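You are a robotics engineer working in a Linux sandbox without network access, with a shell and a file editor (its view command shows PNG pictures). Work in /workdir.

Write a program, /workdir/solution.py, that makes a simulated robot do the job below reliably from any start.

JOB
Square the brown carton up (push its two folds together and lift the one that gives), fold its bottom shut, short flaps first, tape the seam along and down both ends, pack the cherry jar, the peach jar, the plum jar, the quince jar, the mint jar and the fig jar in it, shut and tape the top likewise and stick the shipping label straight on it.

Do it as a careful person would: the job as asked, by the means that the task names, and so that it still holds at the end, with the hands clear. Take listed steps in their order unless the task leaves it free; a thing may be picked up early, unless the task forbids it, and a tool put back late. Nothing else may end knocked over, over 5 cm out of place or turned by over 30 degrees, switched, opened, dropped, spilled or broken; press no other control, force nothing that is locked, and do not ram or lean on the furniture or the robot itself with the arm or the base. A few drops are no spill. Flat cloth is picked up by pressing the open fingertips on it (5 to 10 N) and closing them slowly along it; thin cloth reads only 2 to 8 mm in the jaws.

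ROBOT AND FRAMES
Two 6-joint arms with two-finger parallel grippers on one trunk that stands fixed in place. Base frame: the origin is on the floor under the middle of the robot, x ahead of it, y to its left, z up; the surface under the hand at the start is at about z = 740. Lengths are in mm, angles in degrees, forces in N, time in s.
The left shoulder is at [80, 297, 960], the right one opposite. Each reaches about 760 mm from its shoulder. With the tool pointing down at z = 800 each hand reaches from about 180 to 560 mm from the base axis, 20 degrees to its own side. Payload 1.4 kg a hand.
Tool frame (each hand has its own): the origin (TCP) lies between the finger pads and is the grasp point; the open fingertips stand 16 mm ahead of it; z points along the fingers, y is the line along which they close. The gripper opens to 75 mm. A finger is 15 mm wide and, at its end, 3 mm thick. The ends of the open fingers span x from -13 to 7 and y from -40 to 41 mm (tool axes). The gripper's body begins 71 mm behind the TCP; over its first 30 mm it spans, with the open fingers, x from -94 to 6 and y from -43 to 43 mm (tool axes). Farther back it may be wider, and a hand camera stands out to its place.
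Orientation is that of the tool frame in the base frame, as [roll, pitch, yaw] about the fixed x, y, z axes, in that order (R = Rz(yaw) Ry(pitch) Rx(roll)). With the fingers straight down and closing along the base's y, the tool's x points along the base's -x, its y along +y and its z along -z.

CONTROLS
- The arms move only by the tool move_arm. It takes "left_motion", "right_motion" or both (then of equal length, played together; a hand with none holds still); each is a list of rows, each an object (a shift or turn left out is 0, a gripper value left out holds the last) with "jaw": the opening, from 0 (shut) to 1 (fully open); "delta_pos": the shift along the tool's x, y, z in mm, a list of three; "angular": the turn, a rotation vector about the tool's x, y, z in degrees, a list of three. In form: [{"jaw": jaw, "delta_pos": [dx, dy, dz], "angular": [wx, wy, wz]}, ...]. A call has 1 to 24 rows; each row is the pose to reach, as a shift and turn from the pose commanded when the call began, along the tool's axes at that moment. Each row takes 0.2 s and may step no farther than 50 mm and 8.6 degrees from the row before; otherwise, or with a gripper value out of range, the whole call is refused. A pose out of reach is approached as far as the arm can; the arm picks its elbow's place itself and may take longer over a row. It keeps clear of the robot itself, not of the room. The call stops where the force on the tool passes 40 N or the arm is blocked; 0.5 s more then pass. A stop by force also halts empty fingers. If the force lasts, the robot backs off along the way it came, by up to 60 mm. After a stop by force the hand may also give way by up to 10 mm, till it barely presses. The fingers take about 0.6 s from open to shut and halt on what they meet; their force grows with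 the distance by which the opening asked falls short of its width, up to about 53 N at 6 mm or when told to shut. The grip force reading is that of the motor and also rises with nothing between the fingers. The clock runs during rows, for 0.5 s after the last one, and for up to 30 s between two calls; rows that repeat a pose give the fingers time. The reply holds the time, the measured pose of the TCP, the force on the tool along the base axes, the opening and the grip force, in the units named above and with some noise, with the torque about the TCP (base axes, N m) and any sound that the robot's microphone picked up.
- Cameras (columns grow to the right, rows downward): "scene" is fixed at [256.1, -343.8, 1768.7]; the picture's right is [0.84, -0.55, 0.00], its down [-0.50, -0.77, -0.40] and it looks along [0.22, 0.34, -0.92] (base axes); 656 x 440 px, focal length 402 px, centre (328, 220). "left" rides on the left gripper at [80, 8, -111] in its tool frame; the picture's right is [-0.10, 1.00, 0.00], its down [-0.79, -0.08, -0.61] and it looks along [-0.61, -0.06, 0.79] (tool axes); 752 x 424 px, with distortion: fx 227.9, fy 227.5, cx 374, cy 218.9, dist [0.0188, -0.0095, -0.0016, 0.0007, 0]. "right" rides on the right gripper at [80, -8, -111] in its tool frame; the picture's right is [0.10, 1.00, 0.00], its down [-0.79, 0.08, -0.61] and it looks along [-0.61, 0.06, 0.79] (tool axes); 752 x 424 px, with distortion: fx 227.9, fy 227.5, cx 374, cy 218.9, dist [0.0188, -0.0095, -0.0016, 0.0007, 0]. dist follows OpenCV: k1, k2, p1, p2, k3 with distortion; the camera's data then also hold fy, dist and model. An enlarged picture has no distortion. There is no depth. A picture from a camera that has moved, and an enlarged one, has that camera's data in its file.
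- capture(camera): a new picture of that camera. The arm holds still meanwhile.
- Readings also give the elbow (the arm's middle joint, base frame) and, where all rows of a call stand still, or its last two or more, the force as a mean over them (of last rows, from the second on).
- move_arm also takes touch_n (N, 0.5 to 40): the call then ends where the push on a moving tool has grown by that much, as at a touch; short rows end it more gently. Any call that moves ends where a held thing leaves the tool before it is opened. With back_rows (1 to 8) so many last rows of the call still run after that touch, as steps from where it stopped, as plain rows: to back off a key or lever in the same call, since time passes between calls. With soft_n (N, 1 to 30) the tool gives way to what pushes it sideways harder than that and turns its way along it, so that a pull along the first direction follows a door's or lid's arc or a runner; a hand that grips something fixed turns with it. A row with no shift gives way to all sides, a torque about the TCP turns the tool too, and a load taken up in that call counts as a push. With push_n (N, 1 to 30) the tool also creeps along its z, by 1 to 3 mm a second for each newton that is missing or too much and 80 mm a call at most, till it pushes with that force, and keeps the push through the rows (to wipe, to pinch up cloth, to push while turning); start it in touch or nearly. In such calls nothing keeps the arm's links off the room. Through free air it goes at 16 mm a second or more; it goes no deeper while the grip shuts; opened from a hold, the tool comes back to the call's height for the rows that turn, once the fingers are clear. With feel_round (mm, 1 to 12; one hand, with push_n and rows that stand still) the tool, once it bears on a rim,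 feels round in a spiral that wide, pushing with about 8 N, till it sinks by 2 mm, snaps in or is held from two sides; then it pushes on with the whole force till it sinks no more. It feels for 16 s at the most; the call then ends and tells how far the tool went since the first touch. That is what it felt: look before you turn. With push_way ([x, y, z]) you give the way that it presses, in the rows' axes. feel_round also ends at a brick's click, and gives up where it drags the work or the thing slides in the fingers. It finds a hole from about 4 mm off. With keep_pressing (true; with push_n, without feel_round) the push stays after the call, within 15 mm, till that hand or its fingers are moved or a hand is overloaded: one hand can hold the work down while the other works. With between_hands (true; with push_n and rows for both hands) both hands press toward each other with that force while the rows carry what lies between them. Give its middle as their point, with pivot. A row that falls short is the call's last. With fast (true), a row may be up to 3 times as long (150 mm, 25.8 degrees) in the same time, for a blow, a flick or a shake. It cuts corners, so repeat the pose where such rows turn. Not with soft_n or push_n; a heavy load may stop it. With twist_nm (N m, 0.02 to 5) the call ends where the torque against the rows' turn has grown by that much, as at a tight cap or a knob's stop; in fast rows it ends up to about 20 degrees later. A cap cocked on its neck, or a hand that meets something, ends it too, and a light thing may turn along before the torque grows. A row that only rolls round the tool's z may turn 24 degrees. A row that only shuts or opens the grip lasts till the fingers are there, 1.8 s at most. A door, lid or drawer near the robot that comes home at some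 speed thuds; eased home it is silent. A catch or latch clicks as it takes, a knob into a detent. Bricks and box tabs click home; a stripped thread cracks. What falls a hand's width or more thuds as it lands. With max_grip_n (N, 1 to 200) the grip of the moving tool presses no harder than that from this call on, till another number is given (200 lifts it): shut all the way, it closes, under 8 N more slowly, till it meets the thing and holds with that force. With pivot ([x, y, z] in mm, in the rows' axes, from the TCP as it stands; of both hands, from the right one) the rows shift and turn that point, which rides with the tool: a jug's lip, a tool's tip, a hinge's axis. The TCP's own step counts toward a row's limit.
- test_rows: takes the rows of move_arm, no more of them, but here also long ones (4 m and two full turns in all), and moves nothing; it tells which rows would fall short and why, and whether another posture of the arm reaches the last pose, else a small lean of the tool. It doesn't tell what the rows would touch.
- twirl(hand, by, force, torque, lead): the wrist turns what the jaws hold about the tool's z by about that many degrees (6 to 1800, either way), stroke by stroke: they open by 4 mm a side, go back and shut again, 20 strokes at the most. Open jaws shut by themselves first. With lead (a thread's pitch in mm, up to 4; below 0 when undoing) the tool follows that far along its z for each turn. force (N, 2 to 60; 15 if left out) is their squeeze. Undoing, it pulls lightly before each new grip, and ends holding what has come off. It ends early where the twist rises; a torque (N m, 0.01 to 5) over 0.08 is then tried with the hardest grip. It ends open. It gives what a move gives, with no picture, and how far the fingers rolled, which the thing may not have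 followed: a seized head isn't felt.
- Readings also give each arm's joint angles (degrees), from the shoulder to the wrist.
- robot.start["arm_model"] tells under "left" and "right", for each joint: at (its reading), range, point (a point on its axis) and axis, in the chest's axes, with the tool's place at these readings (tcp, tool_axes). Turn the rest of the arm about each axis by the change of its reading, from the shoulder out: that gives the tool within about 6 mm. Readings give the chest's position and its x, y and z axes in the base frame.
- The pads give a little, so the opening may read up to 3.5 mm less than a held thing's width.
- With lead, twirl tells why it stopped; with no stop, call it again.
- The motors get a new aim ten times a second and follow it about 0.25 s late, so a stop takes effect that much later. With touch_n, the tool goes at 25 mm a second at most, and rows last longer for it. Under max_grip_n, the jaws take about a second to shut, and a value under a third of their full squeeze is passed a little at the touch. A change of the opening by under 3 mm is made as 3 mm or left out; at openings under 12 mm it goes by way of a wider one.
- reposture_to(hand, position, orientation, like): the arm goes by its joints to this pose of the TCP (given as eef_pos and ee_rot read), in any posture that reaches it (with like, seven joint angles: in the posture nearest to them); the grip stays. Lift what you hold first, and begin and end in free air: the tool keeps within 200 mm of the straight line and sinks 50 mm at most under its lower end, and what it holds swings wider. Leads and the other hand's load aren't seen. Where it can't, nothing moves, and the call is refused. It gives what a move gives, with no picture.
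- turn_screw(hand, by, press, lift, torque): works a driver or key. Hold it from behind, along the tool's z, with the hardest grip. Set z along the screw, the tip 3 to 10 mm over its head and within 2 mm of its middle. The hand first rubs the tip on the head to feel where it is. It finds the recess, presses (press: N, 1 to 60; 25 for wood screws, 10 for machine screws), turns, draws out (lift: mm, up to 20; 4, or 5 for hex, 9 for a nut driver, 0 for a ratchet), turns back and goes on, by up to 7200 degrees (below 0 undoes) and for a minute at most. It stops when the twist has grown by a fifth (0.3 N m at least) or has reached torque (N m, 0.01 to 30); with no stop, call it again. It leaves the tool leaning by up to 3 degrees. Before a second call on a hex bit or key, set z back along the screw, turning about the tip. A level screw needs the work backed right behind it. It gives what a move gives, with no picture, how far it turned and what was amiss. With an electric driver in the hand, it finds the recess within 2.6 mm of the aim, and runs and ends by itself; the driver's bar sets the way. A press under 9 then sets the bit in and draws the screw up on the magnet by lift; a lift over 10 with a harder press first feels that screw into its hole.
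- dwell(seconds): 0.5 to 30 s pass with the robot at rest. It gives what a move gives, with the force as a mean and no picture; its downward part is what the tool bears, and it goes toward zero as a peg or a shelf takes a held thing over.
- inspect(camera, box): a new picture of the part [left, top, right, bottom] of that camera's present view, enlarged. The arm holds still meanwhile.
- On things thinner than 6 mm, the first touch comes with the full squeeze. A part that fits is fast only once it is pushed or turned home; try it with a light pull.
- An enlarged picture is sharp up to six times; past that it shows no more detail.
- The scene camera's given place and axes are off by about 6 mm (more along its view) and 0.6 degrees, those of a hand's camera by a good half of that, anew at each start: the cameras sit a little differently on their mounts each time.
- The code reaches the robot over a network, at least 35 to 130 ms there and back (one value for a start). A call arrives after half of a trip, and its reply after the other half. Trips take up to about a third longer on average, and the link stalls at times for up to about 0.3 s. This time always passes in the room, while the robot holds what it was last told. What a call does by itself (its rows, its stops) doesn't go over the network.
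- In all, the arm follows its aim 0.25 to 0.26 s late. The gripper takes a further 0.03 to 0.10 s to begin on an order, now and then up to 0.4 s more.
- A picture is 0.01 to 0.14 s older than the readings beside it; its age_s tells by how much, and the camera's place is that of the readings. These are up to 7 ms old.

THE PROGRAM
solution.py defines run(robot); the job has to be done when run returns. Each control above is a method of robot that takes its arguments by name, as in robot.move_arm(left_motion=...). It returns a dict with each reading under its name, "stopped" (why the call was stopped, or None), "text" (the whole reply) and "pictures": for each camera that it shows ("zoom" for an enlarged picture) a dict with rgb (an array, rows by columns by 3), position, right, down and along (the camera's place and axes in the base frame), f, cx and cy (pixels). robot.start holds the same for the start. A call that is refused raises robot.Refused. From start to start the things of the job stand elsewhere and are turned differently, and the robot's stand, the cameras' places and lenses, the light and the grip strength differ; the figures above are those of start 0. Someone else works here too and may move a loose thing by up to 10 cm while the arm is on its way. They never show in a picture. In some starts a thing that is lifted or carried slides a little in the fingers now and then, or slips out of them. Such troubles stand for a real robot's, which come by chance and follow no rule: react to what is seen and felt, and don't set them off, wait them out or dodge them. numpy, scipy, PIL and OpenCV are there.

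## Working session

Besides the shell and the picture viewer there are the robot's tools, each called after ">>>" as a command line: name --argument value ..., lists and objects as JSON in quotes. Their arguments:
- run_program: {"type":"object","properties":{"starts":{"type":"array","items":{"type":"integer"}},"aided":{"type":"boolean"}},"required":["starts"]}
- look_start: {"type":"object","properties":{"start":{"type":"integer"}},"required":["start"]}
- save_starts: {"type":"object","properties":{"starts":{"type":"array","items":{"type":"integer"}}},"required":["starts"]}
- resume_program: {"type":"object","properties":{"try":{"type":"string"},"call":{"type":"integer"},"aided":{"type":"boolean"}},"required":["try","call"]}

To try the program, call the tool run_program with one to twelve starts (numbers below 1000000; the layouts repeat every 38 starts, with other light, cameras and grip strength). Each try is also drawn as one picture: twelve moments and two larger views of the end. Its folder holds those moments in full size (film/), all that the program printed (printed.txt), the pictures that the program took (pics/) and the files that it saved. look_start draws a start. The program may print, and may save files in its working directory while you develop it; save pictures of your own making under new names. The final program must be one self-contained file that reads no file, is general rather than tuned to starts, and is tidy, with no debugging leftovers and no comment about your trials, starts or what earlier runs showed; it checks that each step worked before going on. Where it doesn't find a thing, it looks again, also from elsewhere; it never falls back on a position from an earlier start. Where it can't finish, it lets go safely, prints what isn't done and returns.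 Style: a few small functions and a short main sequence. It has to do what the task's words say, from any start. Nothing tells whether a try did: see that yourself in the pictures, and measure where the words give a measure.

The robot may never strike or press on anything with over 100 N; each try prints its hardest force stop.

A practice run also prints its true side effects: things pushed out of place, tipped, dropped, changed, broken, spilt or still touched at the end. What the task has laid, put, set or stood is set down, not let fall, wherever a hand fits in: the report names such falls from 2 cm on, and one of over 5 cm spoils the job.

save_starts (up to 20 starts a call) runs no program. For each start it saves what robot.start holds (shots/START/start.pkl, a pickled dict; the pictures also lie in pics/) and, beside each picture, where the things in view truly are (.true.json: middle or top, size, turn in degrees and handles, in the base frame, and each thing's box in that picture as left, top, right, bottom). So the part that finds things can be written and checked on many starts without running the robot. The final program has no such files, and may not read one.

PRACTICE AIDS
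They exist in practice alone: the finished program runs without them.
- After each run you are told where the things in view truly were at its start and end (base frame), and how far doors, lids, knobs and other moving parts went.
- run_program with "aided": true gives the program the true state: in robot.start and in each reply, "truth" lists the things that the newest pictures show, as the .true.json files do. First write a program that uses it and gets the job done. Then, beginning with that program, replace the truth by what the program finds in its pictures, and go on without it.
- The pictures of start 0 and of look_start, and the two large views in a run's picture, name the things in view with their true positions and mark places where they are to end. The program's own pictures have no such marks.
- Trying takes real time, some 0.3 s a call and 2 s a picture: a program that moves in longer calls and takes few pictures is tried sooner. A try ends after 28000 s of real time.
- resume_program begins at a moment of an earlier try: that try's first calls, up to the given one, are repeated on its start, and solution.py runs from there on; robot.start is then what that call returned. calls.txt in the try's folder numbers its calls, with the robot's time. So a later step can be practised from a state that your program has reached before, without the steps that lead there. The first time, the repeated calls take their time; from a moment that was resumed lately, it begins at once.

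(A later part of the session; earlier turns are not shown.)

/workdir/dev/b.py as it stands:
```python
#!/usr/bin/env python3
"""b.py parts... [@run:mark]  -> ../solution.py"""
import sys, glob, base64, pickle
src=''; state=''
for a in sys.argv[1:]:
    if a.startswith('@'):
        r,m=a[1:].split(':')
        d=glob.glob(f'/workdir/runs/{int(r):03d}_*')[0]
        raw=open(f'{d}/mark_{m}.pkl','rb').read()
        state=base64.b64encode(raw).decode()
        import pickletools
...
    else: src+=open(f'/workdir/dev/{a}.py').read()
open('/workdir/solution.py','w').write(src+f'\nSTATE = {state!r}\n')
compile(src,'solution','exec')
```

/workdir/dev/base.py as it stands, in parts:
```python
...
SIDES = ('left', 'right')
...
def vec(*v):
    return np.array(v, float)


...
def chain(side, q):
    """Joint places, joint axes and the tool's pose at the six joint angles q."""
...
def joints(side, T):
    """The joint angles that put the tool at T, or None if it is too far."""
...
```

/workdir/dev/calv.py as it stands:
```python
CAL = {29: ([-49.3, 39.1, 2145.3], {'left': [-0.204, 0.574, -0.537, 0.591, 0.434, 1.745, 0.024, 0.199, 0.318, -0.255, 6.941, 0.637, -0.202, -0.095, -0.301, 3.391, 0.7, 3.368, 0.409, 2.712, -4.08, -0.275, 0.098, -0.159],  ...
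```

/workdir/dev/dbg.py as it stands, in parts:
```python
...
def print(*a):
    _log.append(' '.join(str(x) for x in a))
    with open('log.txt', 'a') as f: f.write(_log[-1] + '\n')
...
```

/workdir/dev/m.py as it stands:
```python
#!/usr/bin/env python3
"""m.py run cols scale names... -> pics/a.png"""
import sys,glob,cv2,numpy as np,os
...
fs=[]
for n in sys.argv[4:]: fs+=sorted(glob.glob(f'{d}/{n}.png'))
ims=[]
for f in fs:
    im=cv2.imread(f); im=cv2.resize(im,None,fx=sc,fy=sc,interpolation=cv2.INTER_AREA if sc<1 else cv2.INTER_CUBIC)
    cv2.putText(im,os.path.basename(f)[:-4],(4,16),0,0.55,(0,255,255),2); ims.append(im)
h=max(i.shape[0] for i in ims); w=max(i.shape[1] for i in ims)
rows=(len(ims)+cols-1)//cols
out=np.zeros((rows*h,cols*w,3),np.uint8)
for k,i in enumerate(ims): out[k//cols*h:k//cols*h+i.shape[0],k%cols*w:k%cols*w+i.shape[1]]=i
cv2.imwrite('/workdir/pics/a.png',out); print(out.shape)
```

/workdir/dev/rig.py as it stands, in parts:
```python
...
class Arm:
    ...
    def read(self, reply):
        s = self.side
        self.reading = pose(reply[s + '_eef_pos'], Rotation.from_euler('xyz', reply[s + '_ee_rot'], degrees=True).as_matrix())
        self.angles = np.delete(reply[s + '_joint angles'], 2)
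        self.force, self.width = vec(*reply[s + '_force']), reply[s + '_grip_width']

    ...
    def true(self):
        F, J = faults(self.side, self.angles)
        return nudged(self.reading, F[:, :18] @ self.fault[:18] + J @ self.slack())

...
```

View /workdir/pics/a.png

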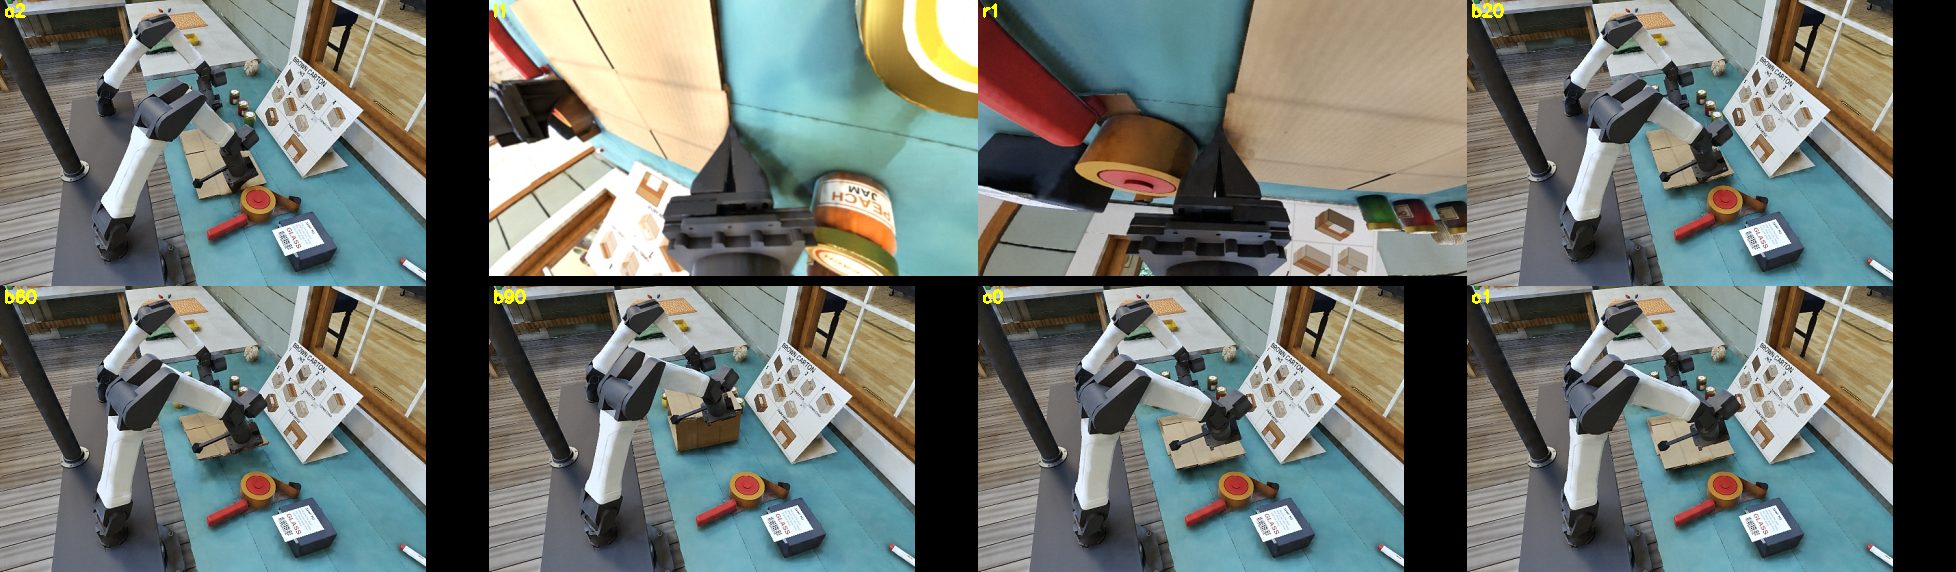

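```bash
cd /workdir/dev
python3 - <<'E'
exec(open('base.py').read()+open('rig.py').read())
import pickle,glob
np.set_printoptions(precision=2,suppress=True,linewidth=220)
d=glob.glob('../runs/010*')[0]
for n in 'a2 b10 b20 b40 b60 b80 b90'.split():
    D=pickle.load(open(f'{d}/{n}.pkl','rb'))
    for s in SIDES:
        a=D['arm'][s]; q=a['angles']; P,A,T=chain(s,q); lag=joints(s,a['told'])-q
        M=vec(*D['now'][s+'_ft_torque'])
        print(n,s[0],'lag',lag,'tau',np.array([A[j]@(np.cross(T[:3,3]-P[j],a['force'])/1000+M) for j in range(6)]),'F',a['force'],'M',M, 'Jy',np.array([A[j]@(np.cross(T[:3,3]-P[j],Y)/1000) for j in range(6)]))
E
```

```text
a2 l lag [ 0.37 -0.14  0.26 -0.48 -0.6   1.03] tau [-0.42  0.02  1.01  0.8   0.09 -0.15] F [-3.5  2.1  1.9] M [-0.03  0.   -0.12] Jy [-0.38 -0.01 -0.01 -0.01  0.14 -0.04]
a2 r lag [ 0.39  0.43 -0.59  0.   -0.76  1.11] tau [-1.19  0.32  2.31  1.59  0.5  -0.32] F [-5.4 -5.7  2.8] M [ 0.02 -0.02  0.08] Jy [ 0.37 -0.08 -0.17 -0.1  -0.15  0.04]
b10 l lag [ 0.27 -0.14  0.36 -0.48 -1.    1.03] tau [-0.5   0.26  1.18  0.79  0.1  -0.15] F [-3.8  2.2  1.2] M [-0.09 -0.07 -0.06] Jy [-0.38 -0.01 -0.01 -0.01  0.14 -0.04]
b10 r lag [ 0.16 -0.37  0.08 -0.63 -3.    0.42] tau [-1.04  0.19 -1.63 -1.33  0.52  0.03] F [ 6.4  0.1 -3.4] M [-0.03 -0.11 -0.07] Jy [ 0.37 -0.06 -0.15 -0.09 -0.15  0.04]
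b20 l lag [ 0.27 -0.14  0.36 -0.48 -1.1   1.03] tau [-0.59 -0.31  0.93  0.82 -0.01 -0.11] F [-3.9  2.4  2.8] M [-0.1  -0.09 -0.04] Jy [-0.38 -0.01 -0.01 -0.01  0.14 -0.04]
b20 r lag [ 0.25 -0.47  0.02 -0.8  -3.79  1.56] tau [-1.19  0.17 -1.41 -1.16  0.69 -0.09] F [ 5.9 -0.6 -2.7] M [-0.12 -0.12 -0.03] Jy [ 0.37 -0.05 -0.13 -0.08 -0.15  0.04]
b40 l lag [ 0.37 -0.14  0.46 -0.58 -1.5   1.03] tau [-1.43 -0.52  0.45  0.55  0.35 -0.2 ] F [-2.6  4.4  2.7] M [-0.05 -0.06 -0.06] Jy [-0.38 -0.01 -0.01 -0.01  0.15 -0.04]
b40 r lag [ 0.62 -0.29 -0.04 -3.53 -8.15  3.05] tau [-3.32  0.03  0.53  0.48  1.55 -0.42] F [ 0.9 -8.4  0.8] M [-0.33  0.05 -0.04] Jy [ 0.37 -0.03 -0.11 -0.07 -0.15  0.04]
b60 l lag [ 0.57 -0.14  0.56 -0.68 -2.8   1.23] tau [-2.61 -1.33 -0.75 -0.05  0.64 -0.23] F [0.1 6.9 3.4] M [-0.11 -0.05 -0.02] Jy [-0.38 -0.01 -0.01 -0.01  0.15 -0.04]
b60 r lag [  1.79   0.09  -0.51  -3.93 -11.86   5.9 ] tau [-7.76 -0.23  2.36  1.9   3.03 -1.07] F [ -2.  -21.8   2.7] M [-0.16 -0.06  0.13] Jy [ 0.38 -0.03 -0.12 -0.08 -0.15  0.04]
b80 l lag [ 0.67 -0.04  0.56 -1.08 -3.5   1.33] tau [-3.42 -0.87 -0.12  0.33  1.23 -0.33] F [-1.2  9.3  3.1] M [ 0.09  0.06 -0.04] Jy [-0.38 -0.01 -0.01 -0.01  0.15 -0.04]
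b80 r lag [ 0.3   0.53 -0.3  -3.11 -6.14  2.73] tau [ 0.09  0.18  1.92  1.48  0.01 -0.26] F [-5.6 -3.8  0.9] M [-0.21  0.01  0.05] Jy [ 0.37 -0.03 -0.15 -0.1  -0.13  0.04]
b90 l lag [ 0.67 -0.04  0.56 -1.08 -3.6   1.33] tau [-3.08 -1.89 -0.91  0.12  0.86 -0.27] F [-0.2  8.3  5.3] M [ 0.04  0.02 -0.06] Jy [-0.38 -0.01 -0.01 -0.01  0.15 -0.04]
b90 r lag [ 0.01  0.12 -0.44 -0.84 -0.56  0.9 ] tau [-0.32  0.26  2.49  1.84 -0.11 -0.28] F [-6.5 -6.5  0.8] M [-0.02  0.06  0.09] Jy [ 0.37 -0.03 -0.16 -0.11 -0.11  0.04]
```

```bash
cd /workdir; ls; ls dev runs; cat dev/base.py dev/rig.py dev/dbg.py dev/b.py dev/m.py dev/e2.py
```

```text
dev
pics
runs
shots
solution.py
start0
dev:
b.py
base.py
cal1.py
cal2.py
cal29.pkl
cal3.py
cal37.pkl
cal4.py
cal5.py
calv.py
dbg.py
e1.py
e2.py
e3.py
e4.py
kin.py
m.py
rig.py
rig0.py
t1.py
t2.py

runs:
003_start29
004_start29
005_start37
006_start29
007_start37
008_start29
008_start37
009_start29
009_start37
010_start37
import numpy as np
import cv2
from scipy.spatial.transform import Rotation

TABLE = 740.0
SIDES = ('left', 'right')
X, Y, Z = np.eye(3)
DOWN = np.diag([-1.0, 1.0, -1.0])
LIMITS = np.array([[-148, 148], [-88, 118], [2, 175], [-88, 88], [2, 178], [-118, 118]], float)


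def vec(*v):
    return np.array(v, float)


def unit(v):
    v = np.asarray(v, float)
    return v / np.linalg.norm(v)


def rot(axis, deg):
    return Rotation.from_rotvec(unit(axis) * np.radians(deg)).as_matrix()


def rotvec(R):
    return np.degrees(Rotation.from_matrix(R).as_rotvec())


def turn(w):
    return Rotation.from_rotvec(np.radians(w)).as_matrix()


def pose(p, R=np.eye(3)):
    T = np.eye(4)
    T[:3, :3], T[:3, 3] = R, p
    return T


def at(T, p):
    return np.asarray(p, float) @ T[:3, :3].T + T[:3, 3]


def moved(T, d):
    return pose(T[:3, 3] + d, T[:3, :3])


def about(point, axis, deg):
    R = rot(axis, deg)
    return pose(point - R @ point, R)


def between(A, B, s):
    return pose(A[:3, 3] + s * (B[:3, 3] - A[:3, 3]), A[:3, :3] @ turn(s * rotvec(A[:3, :3].T @ B[:3, :3])))


def frame(z, x):
    """Tool axes with the fingers along z and the camera's side as near to x as can be."""
    z = unit(z)
    x = unit(x - np.dot(x, z) * z)
    return np.column_stack([x, np.cross(z, x), z])


inv = np.linalg.inv


def chain(side, q):
    """Joint places, joint axes and the tool's pose at the six joint angles q."""
    s = 1.0 if side == 'left' else -1.0
    places = [(60, 300 * s, 919), (80, 300 * s, 960), (80, 300 * s, 1224), (325, 300 * s, 1284), (325, 300 * s, 1210), (325, 300 * s, 1175)]
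    axes = [-s * Z, Y, Y, Y, s * X, s * Z]
    T, P, A = np.eye(4), [], []
    for p, a, d in zip(places, axes, np.asarray(q) - (0, 0, 90, 90, 90, 0)):
        P.append(at(T, p))
        A.append(T[:3, :3] @ a)
        T = T @ about(vec(*p), a, d)
    return np.array(P), np.array(A), T @ pose((281, 300 * s, 1043.7), DOWN)


def joints(side, T):
    """The joint angles that put the tool at T, or None if it is too far."""
    s = 1.0 if side == 'left' else -1.0
    w = at(T, (-44, 0, -166.3)) - (60, 300 * s, 960)
    az = np.arctan2(w[1], w[0])
    Rz = rot(Z, -np.degrees(az))
    R, w = Rz @ T[:3, :3], Rz @ w
    u = unit(R[:, 2] * (1, 0, 1))
    r, _, h = w - 74 * u - (20, 0, 0)
    fore = np.hypot(245, 60)
    c = (r * r + h * h - 264 ** 2 - fore ** 2) / (2 * 264 * fore)
    if abs(c) > 1:
        return None
    bend = np.arccos(c)
    q2 = np.degrees(np.arctan2(r, h) - np.arctan2(fore * np.sin(bend), 264 + fore * c))
    q3 = np.degrees(bend + np.arctan2(60, 245))
    pitch = np.degrees(np.arctan2(-u[0], -u[2]))
    lean = np.degrees(np.arcsin(np.clip(R[1, 2], -1, 1)))
    rest = (rot(Y, pitch) @ rot(X, lean)).T @ R @ DOWN.T
    q4 = (pitch - q2 - q3 + 180 + 180) % 360 - 180
    return vec(-s * np.degrees(az), q2, q3, q4, 90 + s * lean, s * np.degrees(np.arctan2(rest[1, 0], rest[0, 0])))


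def margin(side, T):
    """Degrees between the joints at T and their nearest end; below 0 where T is out of reach."""
    q = joints(side, T)
    if q is None:
        return -90.0
    return float(min((q - LIMITS[:, 0]).min(), (LIMITS[:, 1] - q).min(), q[2] - 22))


FRICTION = vec(0.06, 0.25, 0.15, 0.9, 0.85, 1.0)
BACKLASH = vec(0.16, 0.08, 0.05, 0.45, 0.43, 0.53)
# Spread of an arm's unknown faults: joint zeros, sag under gravity, mounting, link lengths, camera mount.
FAULT_SPREAD = vec(1, 1, 1.2, 1.8, 1.5, 2.2, .1, .15, .6, .5, 6, 4, 3, .3, .3, 2, 2, 2, 2.5, 2.5, 2.5, .35, .35, .35)
FAULT_MEAN = vec(0, 0, 0, 0, 0, 0, .03, .1, .5, .2, *[0] * 14)


def faults(side, q):
    """How each fault shifts and turns the tool (6 x 24), and how each joint does (6 x 6)."""
    P, A, T = chain(side, q)
    p = T[:3, 3]

    def spin(axis, centre):
        return np.r_[np.radians(np.cross(axis, p - centre)), axis]

    def slide(axis):
        return np.r_[axis, 0, 0, 0]

    links = [(1.45, (P[1] + P[2]) / 2), (1.0, (P[2] + P[3]) / 2), (0.45, 0.3 * P[3] + 0.7 * P[4]), (0.4, P[5]), (0.7, at(T, (-35, 0, -90)))]
    J = [spin(a, c) for a, c in zip(A, P)]
    sag = [J[j] * sum(A[j] @ np.cross(c - P[j], -0.00981 * m * Z) for m, c in links[j - 1:]) for j in (1, 2, 3, 4)]
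    lens = at(T, (80, 0, -111))
    return np.array(J + sag + [slide(a) for a in (X, Y, Z)] + [spin(a, P[0]) for a in (X, Y)]
                    + [slide(unit(P[j + 1] - P[j])) for j in (1, 2, 3)]
                    + [slide(a) for a in T[:3, :3].T] + [spin(a, lens) for a in T[:3, :3].T]).T, np.array(J).T


def nudged(T, twist):
    return pose(T[:3, 3] + twist[:3], turn(twist[3:]) @ T[:3, :3])


def gap(A, B):
    """The shift and turn that take pose A to pose B."""
    return np.r_[B[:3, 3] - A[:3, 3], rotvec(B[:3, :3] @ A[:3, :3].T)]


class Stuck(Exception):
    """The job cannot go on."""


class Arm:
    """One arm: what it was last told, and how its true pose differs from its readings."""

    def __init__(self, side, reply):
        self.side = side
        self.fault = FAULT_MEAN.copy()
        self.drift = np.zeros(6)
        self.trim = np.zeros(6)
        self.jaw = 75.0
        self.read(reply)
        self.told = self.reading
        self.q = joints(side, self.reading)
        self.goal = self.true()

    def read(self, reply):
        s = self.side
        self.reading = pose(reply[s + '_eef_pos'], Rotation.from_euler('xyz', reply[s + '_ee_rot'], degrees=True).as_matrix())
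        self.angles = np.delete(reply[s + '_joint angles'], 2)
        self.force, self.width = vec(*reply[s + '_force']), reply[s + '_grip_width']

    def lag(self):
        q = joints(self.side, self.told)
        return np.zeros(6) if q is None else q - self.angles

    def slack(self):
        return -BACKLASH * np.clip(self.lag() / FRICTION, -1, 1)

    def true(self):
        F, J = faults(self.side, self.angles)
        return nudged(self.reading, F[:, :18] @ self.fault[:18] + J @ self.slack())

    def order(self, T):
        """The pose to command so that the tool, coming along its path, truly gets to T."""
        q = self.q
        for _ in range(2):
            q = joints(self.side, nudged(T, -faults(self.side, q)[0][:, :18] @ self.fault[:18]))
            if q is None:
                raise Stuck(f'the {self.side} hand cannot reach {np.round(T[:3, 3])}')
        self.drift = np.clip(self.drift + (q - self.q) / 0.3, -1, 1)
        self.q = q
        q = q + self.drift * (FRICTION + BACKLASH) * 0.9 + self.trim
        if margin(self.side, chain(self.side, q)[2]) < 1: print('   !! margin', self.side, q)
        return chain(self.side, np.clip(q, LIMITS[:, 0] + 0.5, LIMITS[:, 1] - 0.5))[2]


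class Rig:
    """Both arms, driven by true poses in the base frame."""

    def __init__(self, robot):
        self.robot, self.now = robot, robot.start
        self.arm = {s: Arm(s, robot.start) for s in SIDES}
        self.n = 0

    def call(self, name, **args):
        reply = getattr(self.robot, name)(**args)
        self.n += 1
        if 'left_eef_pos' in reply:
            self.now = reply
            for arm in self.arm.values():
                arm.read(reply)
        return reply

    def goal(self, s):
        return self.arm[s].goal

    def tcp(self, s):
        return self.arm[s].true()

    def move(self, paths, step=30.0, swing=5.0, jaw=None, hold=0, **options):
        """Plays the hands' paths together, leg by leg; tells why it was stopped, if it was."""
        paths = {s: [p] if isinstance(p, np.ndarray) else list(p) for s, p in paths.items()}
        legs = max(map(len, paths.values()))
        paths = {s: [self.goal(s)] + p + p[-1:] * (legs - len(p)) for s, p in paths.items()}
        for s, width in (jaw or {}).items():
            self.arm[s].jaw = float(np.clip(width, 0, 75))
        rows = []
        for k in range(legs):
            gaps = np.array([gap(p[k], p[k + 1]) for p in paths.values()])
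            n = max(1, int(np.ceil(max(np.linalg.norm(gaps[:, :3], axis=1).max() / step, np.linalg.norm(gaps[:, 3:], axis=1).max() / swing) - 1e-6)))
            for i in range(1, n + 1):
                goals = {s: between(p[k], p[k + 1], i / n) for s, p in paths.items()}
                orders = {s: self.arm[s].order(goals[s]) for s in paths}
                last = rows[-1][1] if rows else {s: self.arm[s].told for s in paths}
                gaps = np.array([gap(last[s], orders[s]) for s in paths])
                m = int(max(np.linalg.norm(gaps[:, :3], axis=1).max() / 49, np.linalg.norm(gaps[:, 3:], axis=1).max() / 8.4)) + 1
                rows += [(goals, {s: between(last[s], orders[s], (j + 1) / m) for s in paths}) for j in range(m)]
        rows += rows[-1:] * hold
        for i in range(0, len(rows), 24):
            part = rows[i:i + 24]
            motion = {}
            for s in paths:
                steps = [inv(self.arm[s].told) @ orders[s] for _, orders in part]
                motion[s + '_motion'] = [{'jaw': self.arm[s].jaw / 75, 'delta_pos': D[:3, 3].tolist(), 'angular': rotvec(D[:3, :3]).tolist()} for D in steps]
            reply = self.call('move_arm', **motion, **options)
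            extra = [l for l in reply['text'].split('\n') if not l.startswith(('left_', 'right_', 'chest', 'time_s', 'left joints allow', 'right joints allow'))]
            if extra: print('   >>', extra)
            cut = reply['stopped'] or ('out of reach' if 'out of reach' in reply['text'] else None)
            for s in paths:
                arm = self.arm[s]
                if reply['stopped'] or s + ' hand out of reach' in reply['text']:
                    arm.told, arm.q = arm.reading, arm.angles
                    arm.drift[:] = 0
                    arm.goal = arm.true()
                else:
                    arm.goal, arm.told = part[-1][0][s], part[-1][1][s]
            if cut:
                return cut
        return None

    def go(self, s, *path, jaw=None, **options):
        return self.move({s: list(path) or [self.goal(s)]}, jaw=None if jaw is None else {s: jaw}, **options)

    def shift(self, s, d, **options):
        return self.go(s, moved(self.goal(s), d), **options)

    def grip(self, s, width, **options):
        return self.go(s, jaw=width, hold=3, **options)


import pickle, base64, json
np.set_printoptions(precision=1, suppress=True, linewidth=200)
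def truth(g):
    return {t['name'].replace('brown carton ', ''): t for t in g.now.get('truth', [])}
def show(g, tag='', sides=SIDES):
    out = f'[{g.n} {g.now["time_s"]:.0f}s] {tag}'
    for s in sides:
        A = g.arm[s]; T = A.true(); d = gap(A.goal, T)
        out += f' | {s[0]} {T[:3,3].round()} off {d[:3].round()} r{d[3:].round()} F{A.force.round()} w{A.width}'
    print(out.replace('. ', ' ').replace('.]', ']').replace('  ', ' ').replace('  ', ' ').replace('[ ', '['))
def angles(g, *more):
    t = truth(g)
    print('      ', ' '.join(sorted(''.join(w[0] for w in k.split()) + ':%.0f' % v['now'] for k, v in t.items() if 'now' in v)), [(k[:3], v.get('centre'), v.get('yaw'), v.get('tilt')) for k, v in t.items() if k in ('brown carton',) + more])
def snap(g, name, cam='scene', box=None):
    r = g.call('capture', camera=cam) if box is None else g.call('inspect', camera=cam, box=[int(v) for v in box])
    p = r['pictures'][cam if box is None else 'zoom']
    if 'truth' in r: g.now = dict(g.now, truth=r['truth'])
    cv2.imwrite(f'{name}.png', p['rgb'][:, :, ::-1])
    pickle.dump(dict(pic=p, now={k: v for k, v in g.now.items() if k != 'pictures'}, arm={s: dict(a.__dict__) for s, a in g.arm.items()}), open(f'{name}.pkl', 'wb'))
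    return p
def mark(g, name, **extra):
    st = {k: v for k, v in g.__dict__.items() if k not in ('robot', 'now', 'arm')}; st['_arm'] = {s: a.__dict__ for s, a in g.arm.items()}
    pickle.dump((st, extra), open(f'mark_{name}.pkl', 'wb'))
    print(f'== mark {name} call {g.n}')
def restore(robot):
    g = Rig(robot)
    if not STATE: g.scene0 = {k: v for k, v in robot.start['pictures']['scene'].items() if k != 'rgb'}
    if STATE:
        st, extra = pickle.loads(base64.b64decode(STATE))
        for s, d in st.pop('_arm').items(): g.arm[s].__dict__.update(d)
        g.__dict__.update(st)
        return g, extra
    for k, (p, f) in CAL.items():
        if np.linalg.norm(g.scene0['position'] - p) < 3:
            for s in SIDES: g.arm[s].fault = np.array(f[s]); g.arm[s].goal = g.arm[s].true()
    return g, {}

import builtins
_log = []
def print(*a):
    _log.append(' '.join(str(x) for x in a))
    with open('log.txt', 'a') as f: f.write(_log[-1] + '\n')
def proj(p, P):
    d = np.asarray(P, float) - p['position']
    return np.stack([p['cx'] + p['f'] * (d @ p['right']) / (d @ p['along']), p['cy'] + p['f'] * (d @ p['down']) / (d @ p['along'])], -1)
def snapat(g, name, P, r, sc=None):
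    sc = sc or g.scene0
    u, v = proj(sc, P); h = r * sc['f'] / np.linalg.norm(P - sc['position'])
    return snap(g, name, 'scene', [max(0, u - 1.49 * h), max(0, v - h), min(655, u + 1.49 * h), min(439, v + h)])

#!/usr/bin/env python3
"""b.py parts... [@run:mark]  -> ../solution.py"""
import sys, glob, base64, pickle
src=''; state=''
for a in sys.argv[1:]:
    if a.startswith('@'):
        r,m=a[1:].split(':')
        d=glob.glob(f'/workdir/runs/{int(r):03d}_*')[0]
        raw=open(f'{d}/mark_{m}.pkl','rb').read()
        state=base64.b64encode(raw).decode()
        import pickletools
        print('try',d.split('/')[-1],[l for l in open(d+'/log.txt') if l.startswith(f'== mark {m} ')])
    else: src+=open(f'/workdir/dev/{a}.py').read()
open('/workdir/solution.py','w').write(src+f'\nSTATE = {state!r}\n')
compile(src,'solution','exec')
#!/usr/bin/env python3
"""m.py run cols scale names... -> pics/a.png"""
import sys,glob,cv2,numpy as np,os
a=sys.argv[1].split('_'); d=sorted(glob.glob(f'/workdir/runs/{int(a[0]):03d}_*'+(f'start{a[1]}' if a[1:] else '')))[0]; cols=int(sys.argv[2]); sc=float(sys.argv[3])
fs=[]
for n in sys.argv[4:]: fs+=sorted(glob.glob(f'{d}/{n}.png'))
ims=[]
for f in fs:
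    im=cv2.imread(f); im=cv2.resize(im,None,fx=sc,fy=sc,interpolation=cv2.INTER_AREA if sc<1 else cv2.INTER_CUBIC)
    cv2.putText(im,os.path.basename(f)[:-4],(4,16),0,0.55,(0,255,255),2); ims.append(im)
h=max(i.shape[0] for i in ims); w=max(i.shape[1] for i in ims)
rows=(len(ims)+cols-1)//cols
out=np.zeros((rows*h,cols*w,3),np.uint8)
for k,i in enumerate(ims): out[k//cols*h:k//cols*h+i.shape[0],k%cols*w:k%cols*w+i.shape[1]]=i
cv2.imwrite('/workdir/pics/a.png',out); print(out.shape)
def run(robot):
    g, _ = restore(robot)
    L, R = SIDES
    RL = rot(X,-30)@rot(Y,-5)@DOWN; RR = rot(Y,-20)@DOWN
    tip = lambda p,Rm: pose(vec(*p)-Rm@vec(0,0,16),Rm)
    g.move({L: tip((440,235,880),RL), R: tip((440,-158,880),RR)}, jaw={L:0,R:0}); show(g)
    g.move({L: tip((440,230,743),RL), R: tip((440,-158,743),RR)},step=15); show(g)
    g.move({L: moved(g.goal(L),(0,-11,0)), R: moved(g.goal(R),(0,16,0))}, step=5); show(g,'in')
    snap(g,'a2'); angles(g);  snap(g,'l1',L); snap(g,'r1',R)
    mark(g,'in')
    p0 = vec(440,-142,743)
    last=0
    for a in (10,20,40,60,80,90):
        path=[tip(p0+vec(0,150*(1-np.cos(np.radians(b)))+min(b,10)*0.2,150*np.sin(np.radians(b))*(1-0.1*b/90)),rot(X,min(b*.6,30))@RR) for b in np.arange(last+2.5,a+.1,2.5)]
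        last=a
        g.go(R,*path); show(g,a); snap(g,f'b{a}'); angles(g)
    mark(g,'up')
    g.shift(R,(0,-120,0),step=10); show(g); snap(g,'c0'); angles(g)
    g.call('dwell',seconds=10); snap(g,'c1'); angles(g)
```

View /workdir/start0/pics/000_scene.png

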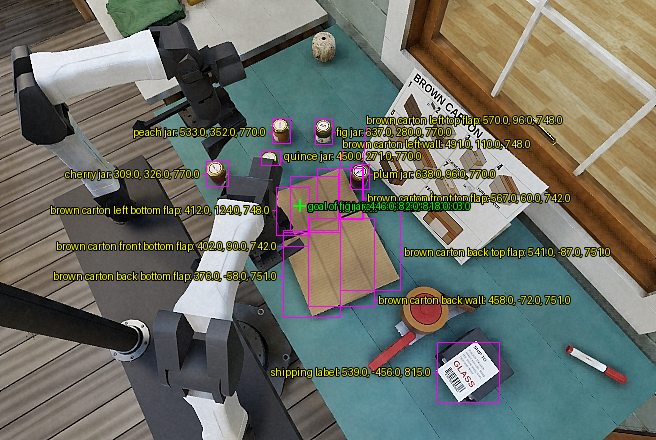

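```bash
cd /workdir; cat runs/010_start37/log.txt; ls runs/010_start37 runs/010_start37/film; cat shots/37/pics/*scene*.true.json | head -120; cd dev; ./m.py 10 3 0.8 'a2' 'b*' 'c*'
```

```text
[1 2s] | l [440 246 893] off [2 3 -1] r[1 -1 -1] F[-6 -2 -0] w0.0 | r [432 -161 896] off [-3 -3 1] r[-1 0 -0] F[-1 -0 2] w0.0
[2 5s] | l [440 232 757] off [1 -6 -0] r[-1 -0 1] F[-1 0 3] w0.0 | r [435 -161 757] off [0 -3 -1] r[-0 -0 1] F[-1 0 2] w0.0
[3 6s] in | l [441 230 755] off [2 3 -2] r[1 -0 0] F[-4 2 2] w0.0 | r [432 -153 758] off [-3 -11 -0] r[-3 0 -1] F[-5 -6 3] w0.0
       bw:178 lbf:0 ltf:0 lw:2 rbf:-0 rw:2 [('bro', [442.0, 111.0, 742.0], -91.0, 0)]
== mark in call 6
[7 8s] 10 | l [441 231 755] off [3 4 -2] r[1 -1 0] F[-4 2 1] w0.0 | r [430 -152 780] off [-5 -13 -3] r[-3 1 -1] F[6 0 -3] w0.0
       bw:178 lbf:0 lw:2 rbf:-0 rtf:-0 rw:2 [('bro', [442.0, 112.0, 749.0], -92.0, 4)]
[9 10s] 20 | l [442 232 754] off [3 5 -3] r[1 -1 0] F[-4 2 3] w0.0 | r [429 -151 802] off [-6 -16 -5] r[-4 2 -1] F[6 -1 -3] w0.0
       bw:178 lbf:0 lw:2 rbf:-0 rtf:-0 rw:2 [('bro', [442.0, 113.0, 755.0], -92.0, 7)]
[11 12s] 40 | l [442 233 754] off [3 6 -3] r[1 -0 0] F[-3 4 3] w0.0 | r [432 -142 837] off [-3 -31 -12] r[-8 1 -2] F[1 -8 1] w0.0
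       bw:178 lbf:0 ltf:0 lw:2 rbf:-0 rw:2 [('bro', [443.0, 116.0, 766.0], -91.0, 13)]
[13 15s] 60 | l [442 238 753] off [3 11 -4] r[3 -0 0] F[0 7 3] w0.0 | r [437 -128 857] off [3 -55 -21] r[-15 -1 -4] F[-2 -22 3] w0.0
       bw:178 lbf:0 ltf:0 lw:2 rbf:-0 rtf:-0 rw:2 [('bro', [445.0, 123.0, 772.0], -90.0, 16)]
[15 17s] 80 | l [441 241 753] off [3 14 -4] r[4 -0 0] F[-1 9 3] w0.0 | r [433 -52 878] off [-2 -29 -13] r[-9 0 -3] F[-6 -4 1] w0.0
       bbf:-0 bw:107 lbf:-0 ltf:0 lw:73 rbf:-0 rtf:-0 rw:73 [('bro', [442.0, 121.0, 743.0], -92.0, 0)]
[17 19s] 90 | l [441 241 753] off [3 14 -4] r[4 -0 0] F[-0 8 5] w0.0 | r [429 -6 883] off [-6 -9 -8] r[-3 2 -1] F[-6 -6 1] w0.0
       bw:93 fbf:1 lbf:-0 ltf:0 lw:87 rbf:-0 rtf:-0 rw:87 [('bro', [441.0, 121.0, 747.0], -92.0, 1)]
== mark up call 18
[19 22s] | l [442 229 756] off [4 2 -0] r[1 -0 0] F[0 2 3] w0.0 | r [432 -117 890] off [-2 1 -1] r[0 1 0] F[7 1 -1] w0.0
       bbf:-0 bw:152 lbf:-0 ltf:0 lw:28 rbf:-0 rw:28 [('bro', [444.0, 108.0, 742.0], -91.0, 0)]
       bbf:-0 bw:152 lbf:-0 ltf:0 lw:28 rbf:-0 rw:28 [('bro', [444.0, 107.0, 742.0], -91.0, 0)]
runs/010_start37:
a2.pkl
a2.png
b10.pkl
b10.png
b20.pkl
b20.png
b40.pkl
b40.png
b60.pkl
b60.png
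b80.pkl
b80.png
b90.pkl
b90.png
c0.pkl
c0.png
c1.pkl
c1.png
calls.txt
film
film.png
l1.pkl
l1.png
log.txt
mark_in.pkl
mark_up.pkl
pics
printed.txt
r1.pkl
r1.png
solution.py

runs/010_start37/film:
00_0s.png
01_6s.png
02_7s.png
03_8s.png
04_10s.png
05_12s.png
06_17s.png
07_19s.png
08_22s.png
09_32s.png
10_32s.png
11_33s.png
{"time_s": 0.0, "things": [{"name": "brown carton", "centre": [440.0, 110.0, 742.0], "size": [220.0, 91.0, 4.0], "yaw": -90.0, "tilt": 0, "foot_top_z": [740.0, 743.0]}, {"name": "cherry jar", "centre": [634.0, 268.0, 770.0], "size": [50.0, 50.0, 61.0], "yaw": 34.0, "tilt": 0, "foot_top_z": [740.0, 801.0], "box": [365, 154, 383, 180]}, {"name": "brown carton inside", "top": [400.0, 110.0, 818.0], "size": [208.0, 138.0], "yaw": -90.0}, {"name": "peach jar", "centre": [479.0, 336.0, 770.0], "size": [50.0, 50.0, 61.0], "yaw": -90.0, "tilt": 0, "foot_top_z": [740.0, 801.0], "box": [309, 151, 326, 176]}, {"name": "plum jar", "centre": [425.0, 478.0, 770.0], "size": [50.0, 50.0, 61.0], "yaw": -170.0, "tilt": 0, "foot_top_z": [740.0, 801.0]}, {"name": "quince jar", "centre": [345.0, 316.0, 770.0], "size": [50.0, 50.0, 61.0], "yaw": 68.0, "tilt": 0, "foot_top_z": [740.0, 801.0]}, {"name": "mint jar", "centre": [628.0, 180.0, 770.0], "size": [50.0, 50.0, 61.0], "yaw": 109.0, "tilt": 0, "foot_top_z": [740.0, 801.0], "box": [374, 171, 393, 198]}, {"name": "fig jar", "centre": [629.0, 368.0, 770.0], "size": [50.0, 50.0, 61.0], "yaw": 34.0, "tilt": 0, "foot_top_z": [740.0, 801.0], "box": [352, 137, 369, 162]}, {"name": "shipping label", "centre": [525.0, -390.0, 815.0], "size": [76.0, 114.0, 0.0], "yaw": -90.0, "tilt": 0, "foot_top_z": [814.0, 816.0], "box": [418, 337, 498, 394]}, {"name": "brown carton back bottom flap", "centre": [356.0, -40.0, 751.0], "handles":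 [[326.0, -76.0, 751.0]], "moves": "turns", "axis": [0.0, -1.0, 0.0], "pivot": [394.0, -40.0, 751.0], "now": 0.0, "shut_open": [90.0, 0.0], "box": [286, 234, 342, 308]}, {"name": "brown carton right bottom flap", "centre": [360.0, -75.0, 744.0], "handles": [[330.0, -51.0, 744.0]], "moves": "turns", "axis": [0.0, 1.0, -0.03], "pivot": [398.0, -75.0, 744.0], "now": -0.0, "shut_open": [90.0, 0.0], "box": [310, 299, 342, 309]}, {"name": "brown carton left bottom flap", "centre": [360.0, 145.0, 748.0], "handles": [[330.0, 121.0, 749.0]], "moves": "turns", "axis": [0.0, -1.0, 0.03], "pivot": [398.0, 145.0, 748.0], "now": 0.0, "shut_open": [90.0, 0.0], "box": [278, 199, 316, 239]}, {"name": "brown carton front bottom flap", "centre": [356.0, 110.0, 742.0], "handles": [[326.0, 146.0, 742.0]], "moves": "turns", "axis": [0.0, 1.0, 0.0], "pivot": [394.0, 110.0, 742.0], "now": 0.0, "shut_open": [90.0, 0.0], "box": [276, 212, 314, 262]}, {"name": "brown carton back wall", "centre": [440.0, -40.0, 751.0], "moves": "turns", "axis": [-1.0, 0.0, 0.0], "pivot": [440.0, -150.0, 749.0], "now": 178.0, "shut_open": [90.0, 0.0], "box": [314, 225, 381, 300]}, {"name": "brown carton right wall", "centre": [440.0, -75.0, 744.0], "moves": "turns", "axis": [-1.0, 0.0, 0.0], "pivot": [440.0, 0.0, 743.0], "now": 2.0, "shut_open": [90.0, 0.0], "box": [344, 292, 376, 301]}, {"name": "brown carton left wall", "centre": [440.0, 145.0, 748.0], "moves": "turns", "axis": [-1.0, 0.0, 0.0], "pivot": [440.0, 70.0, 749.0], "now": 2.0, "shut_open": [90.0, 0.0], "box": [302, 193, 347, 232]}]}(1056, 1575, 3)
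```

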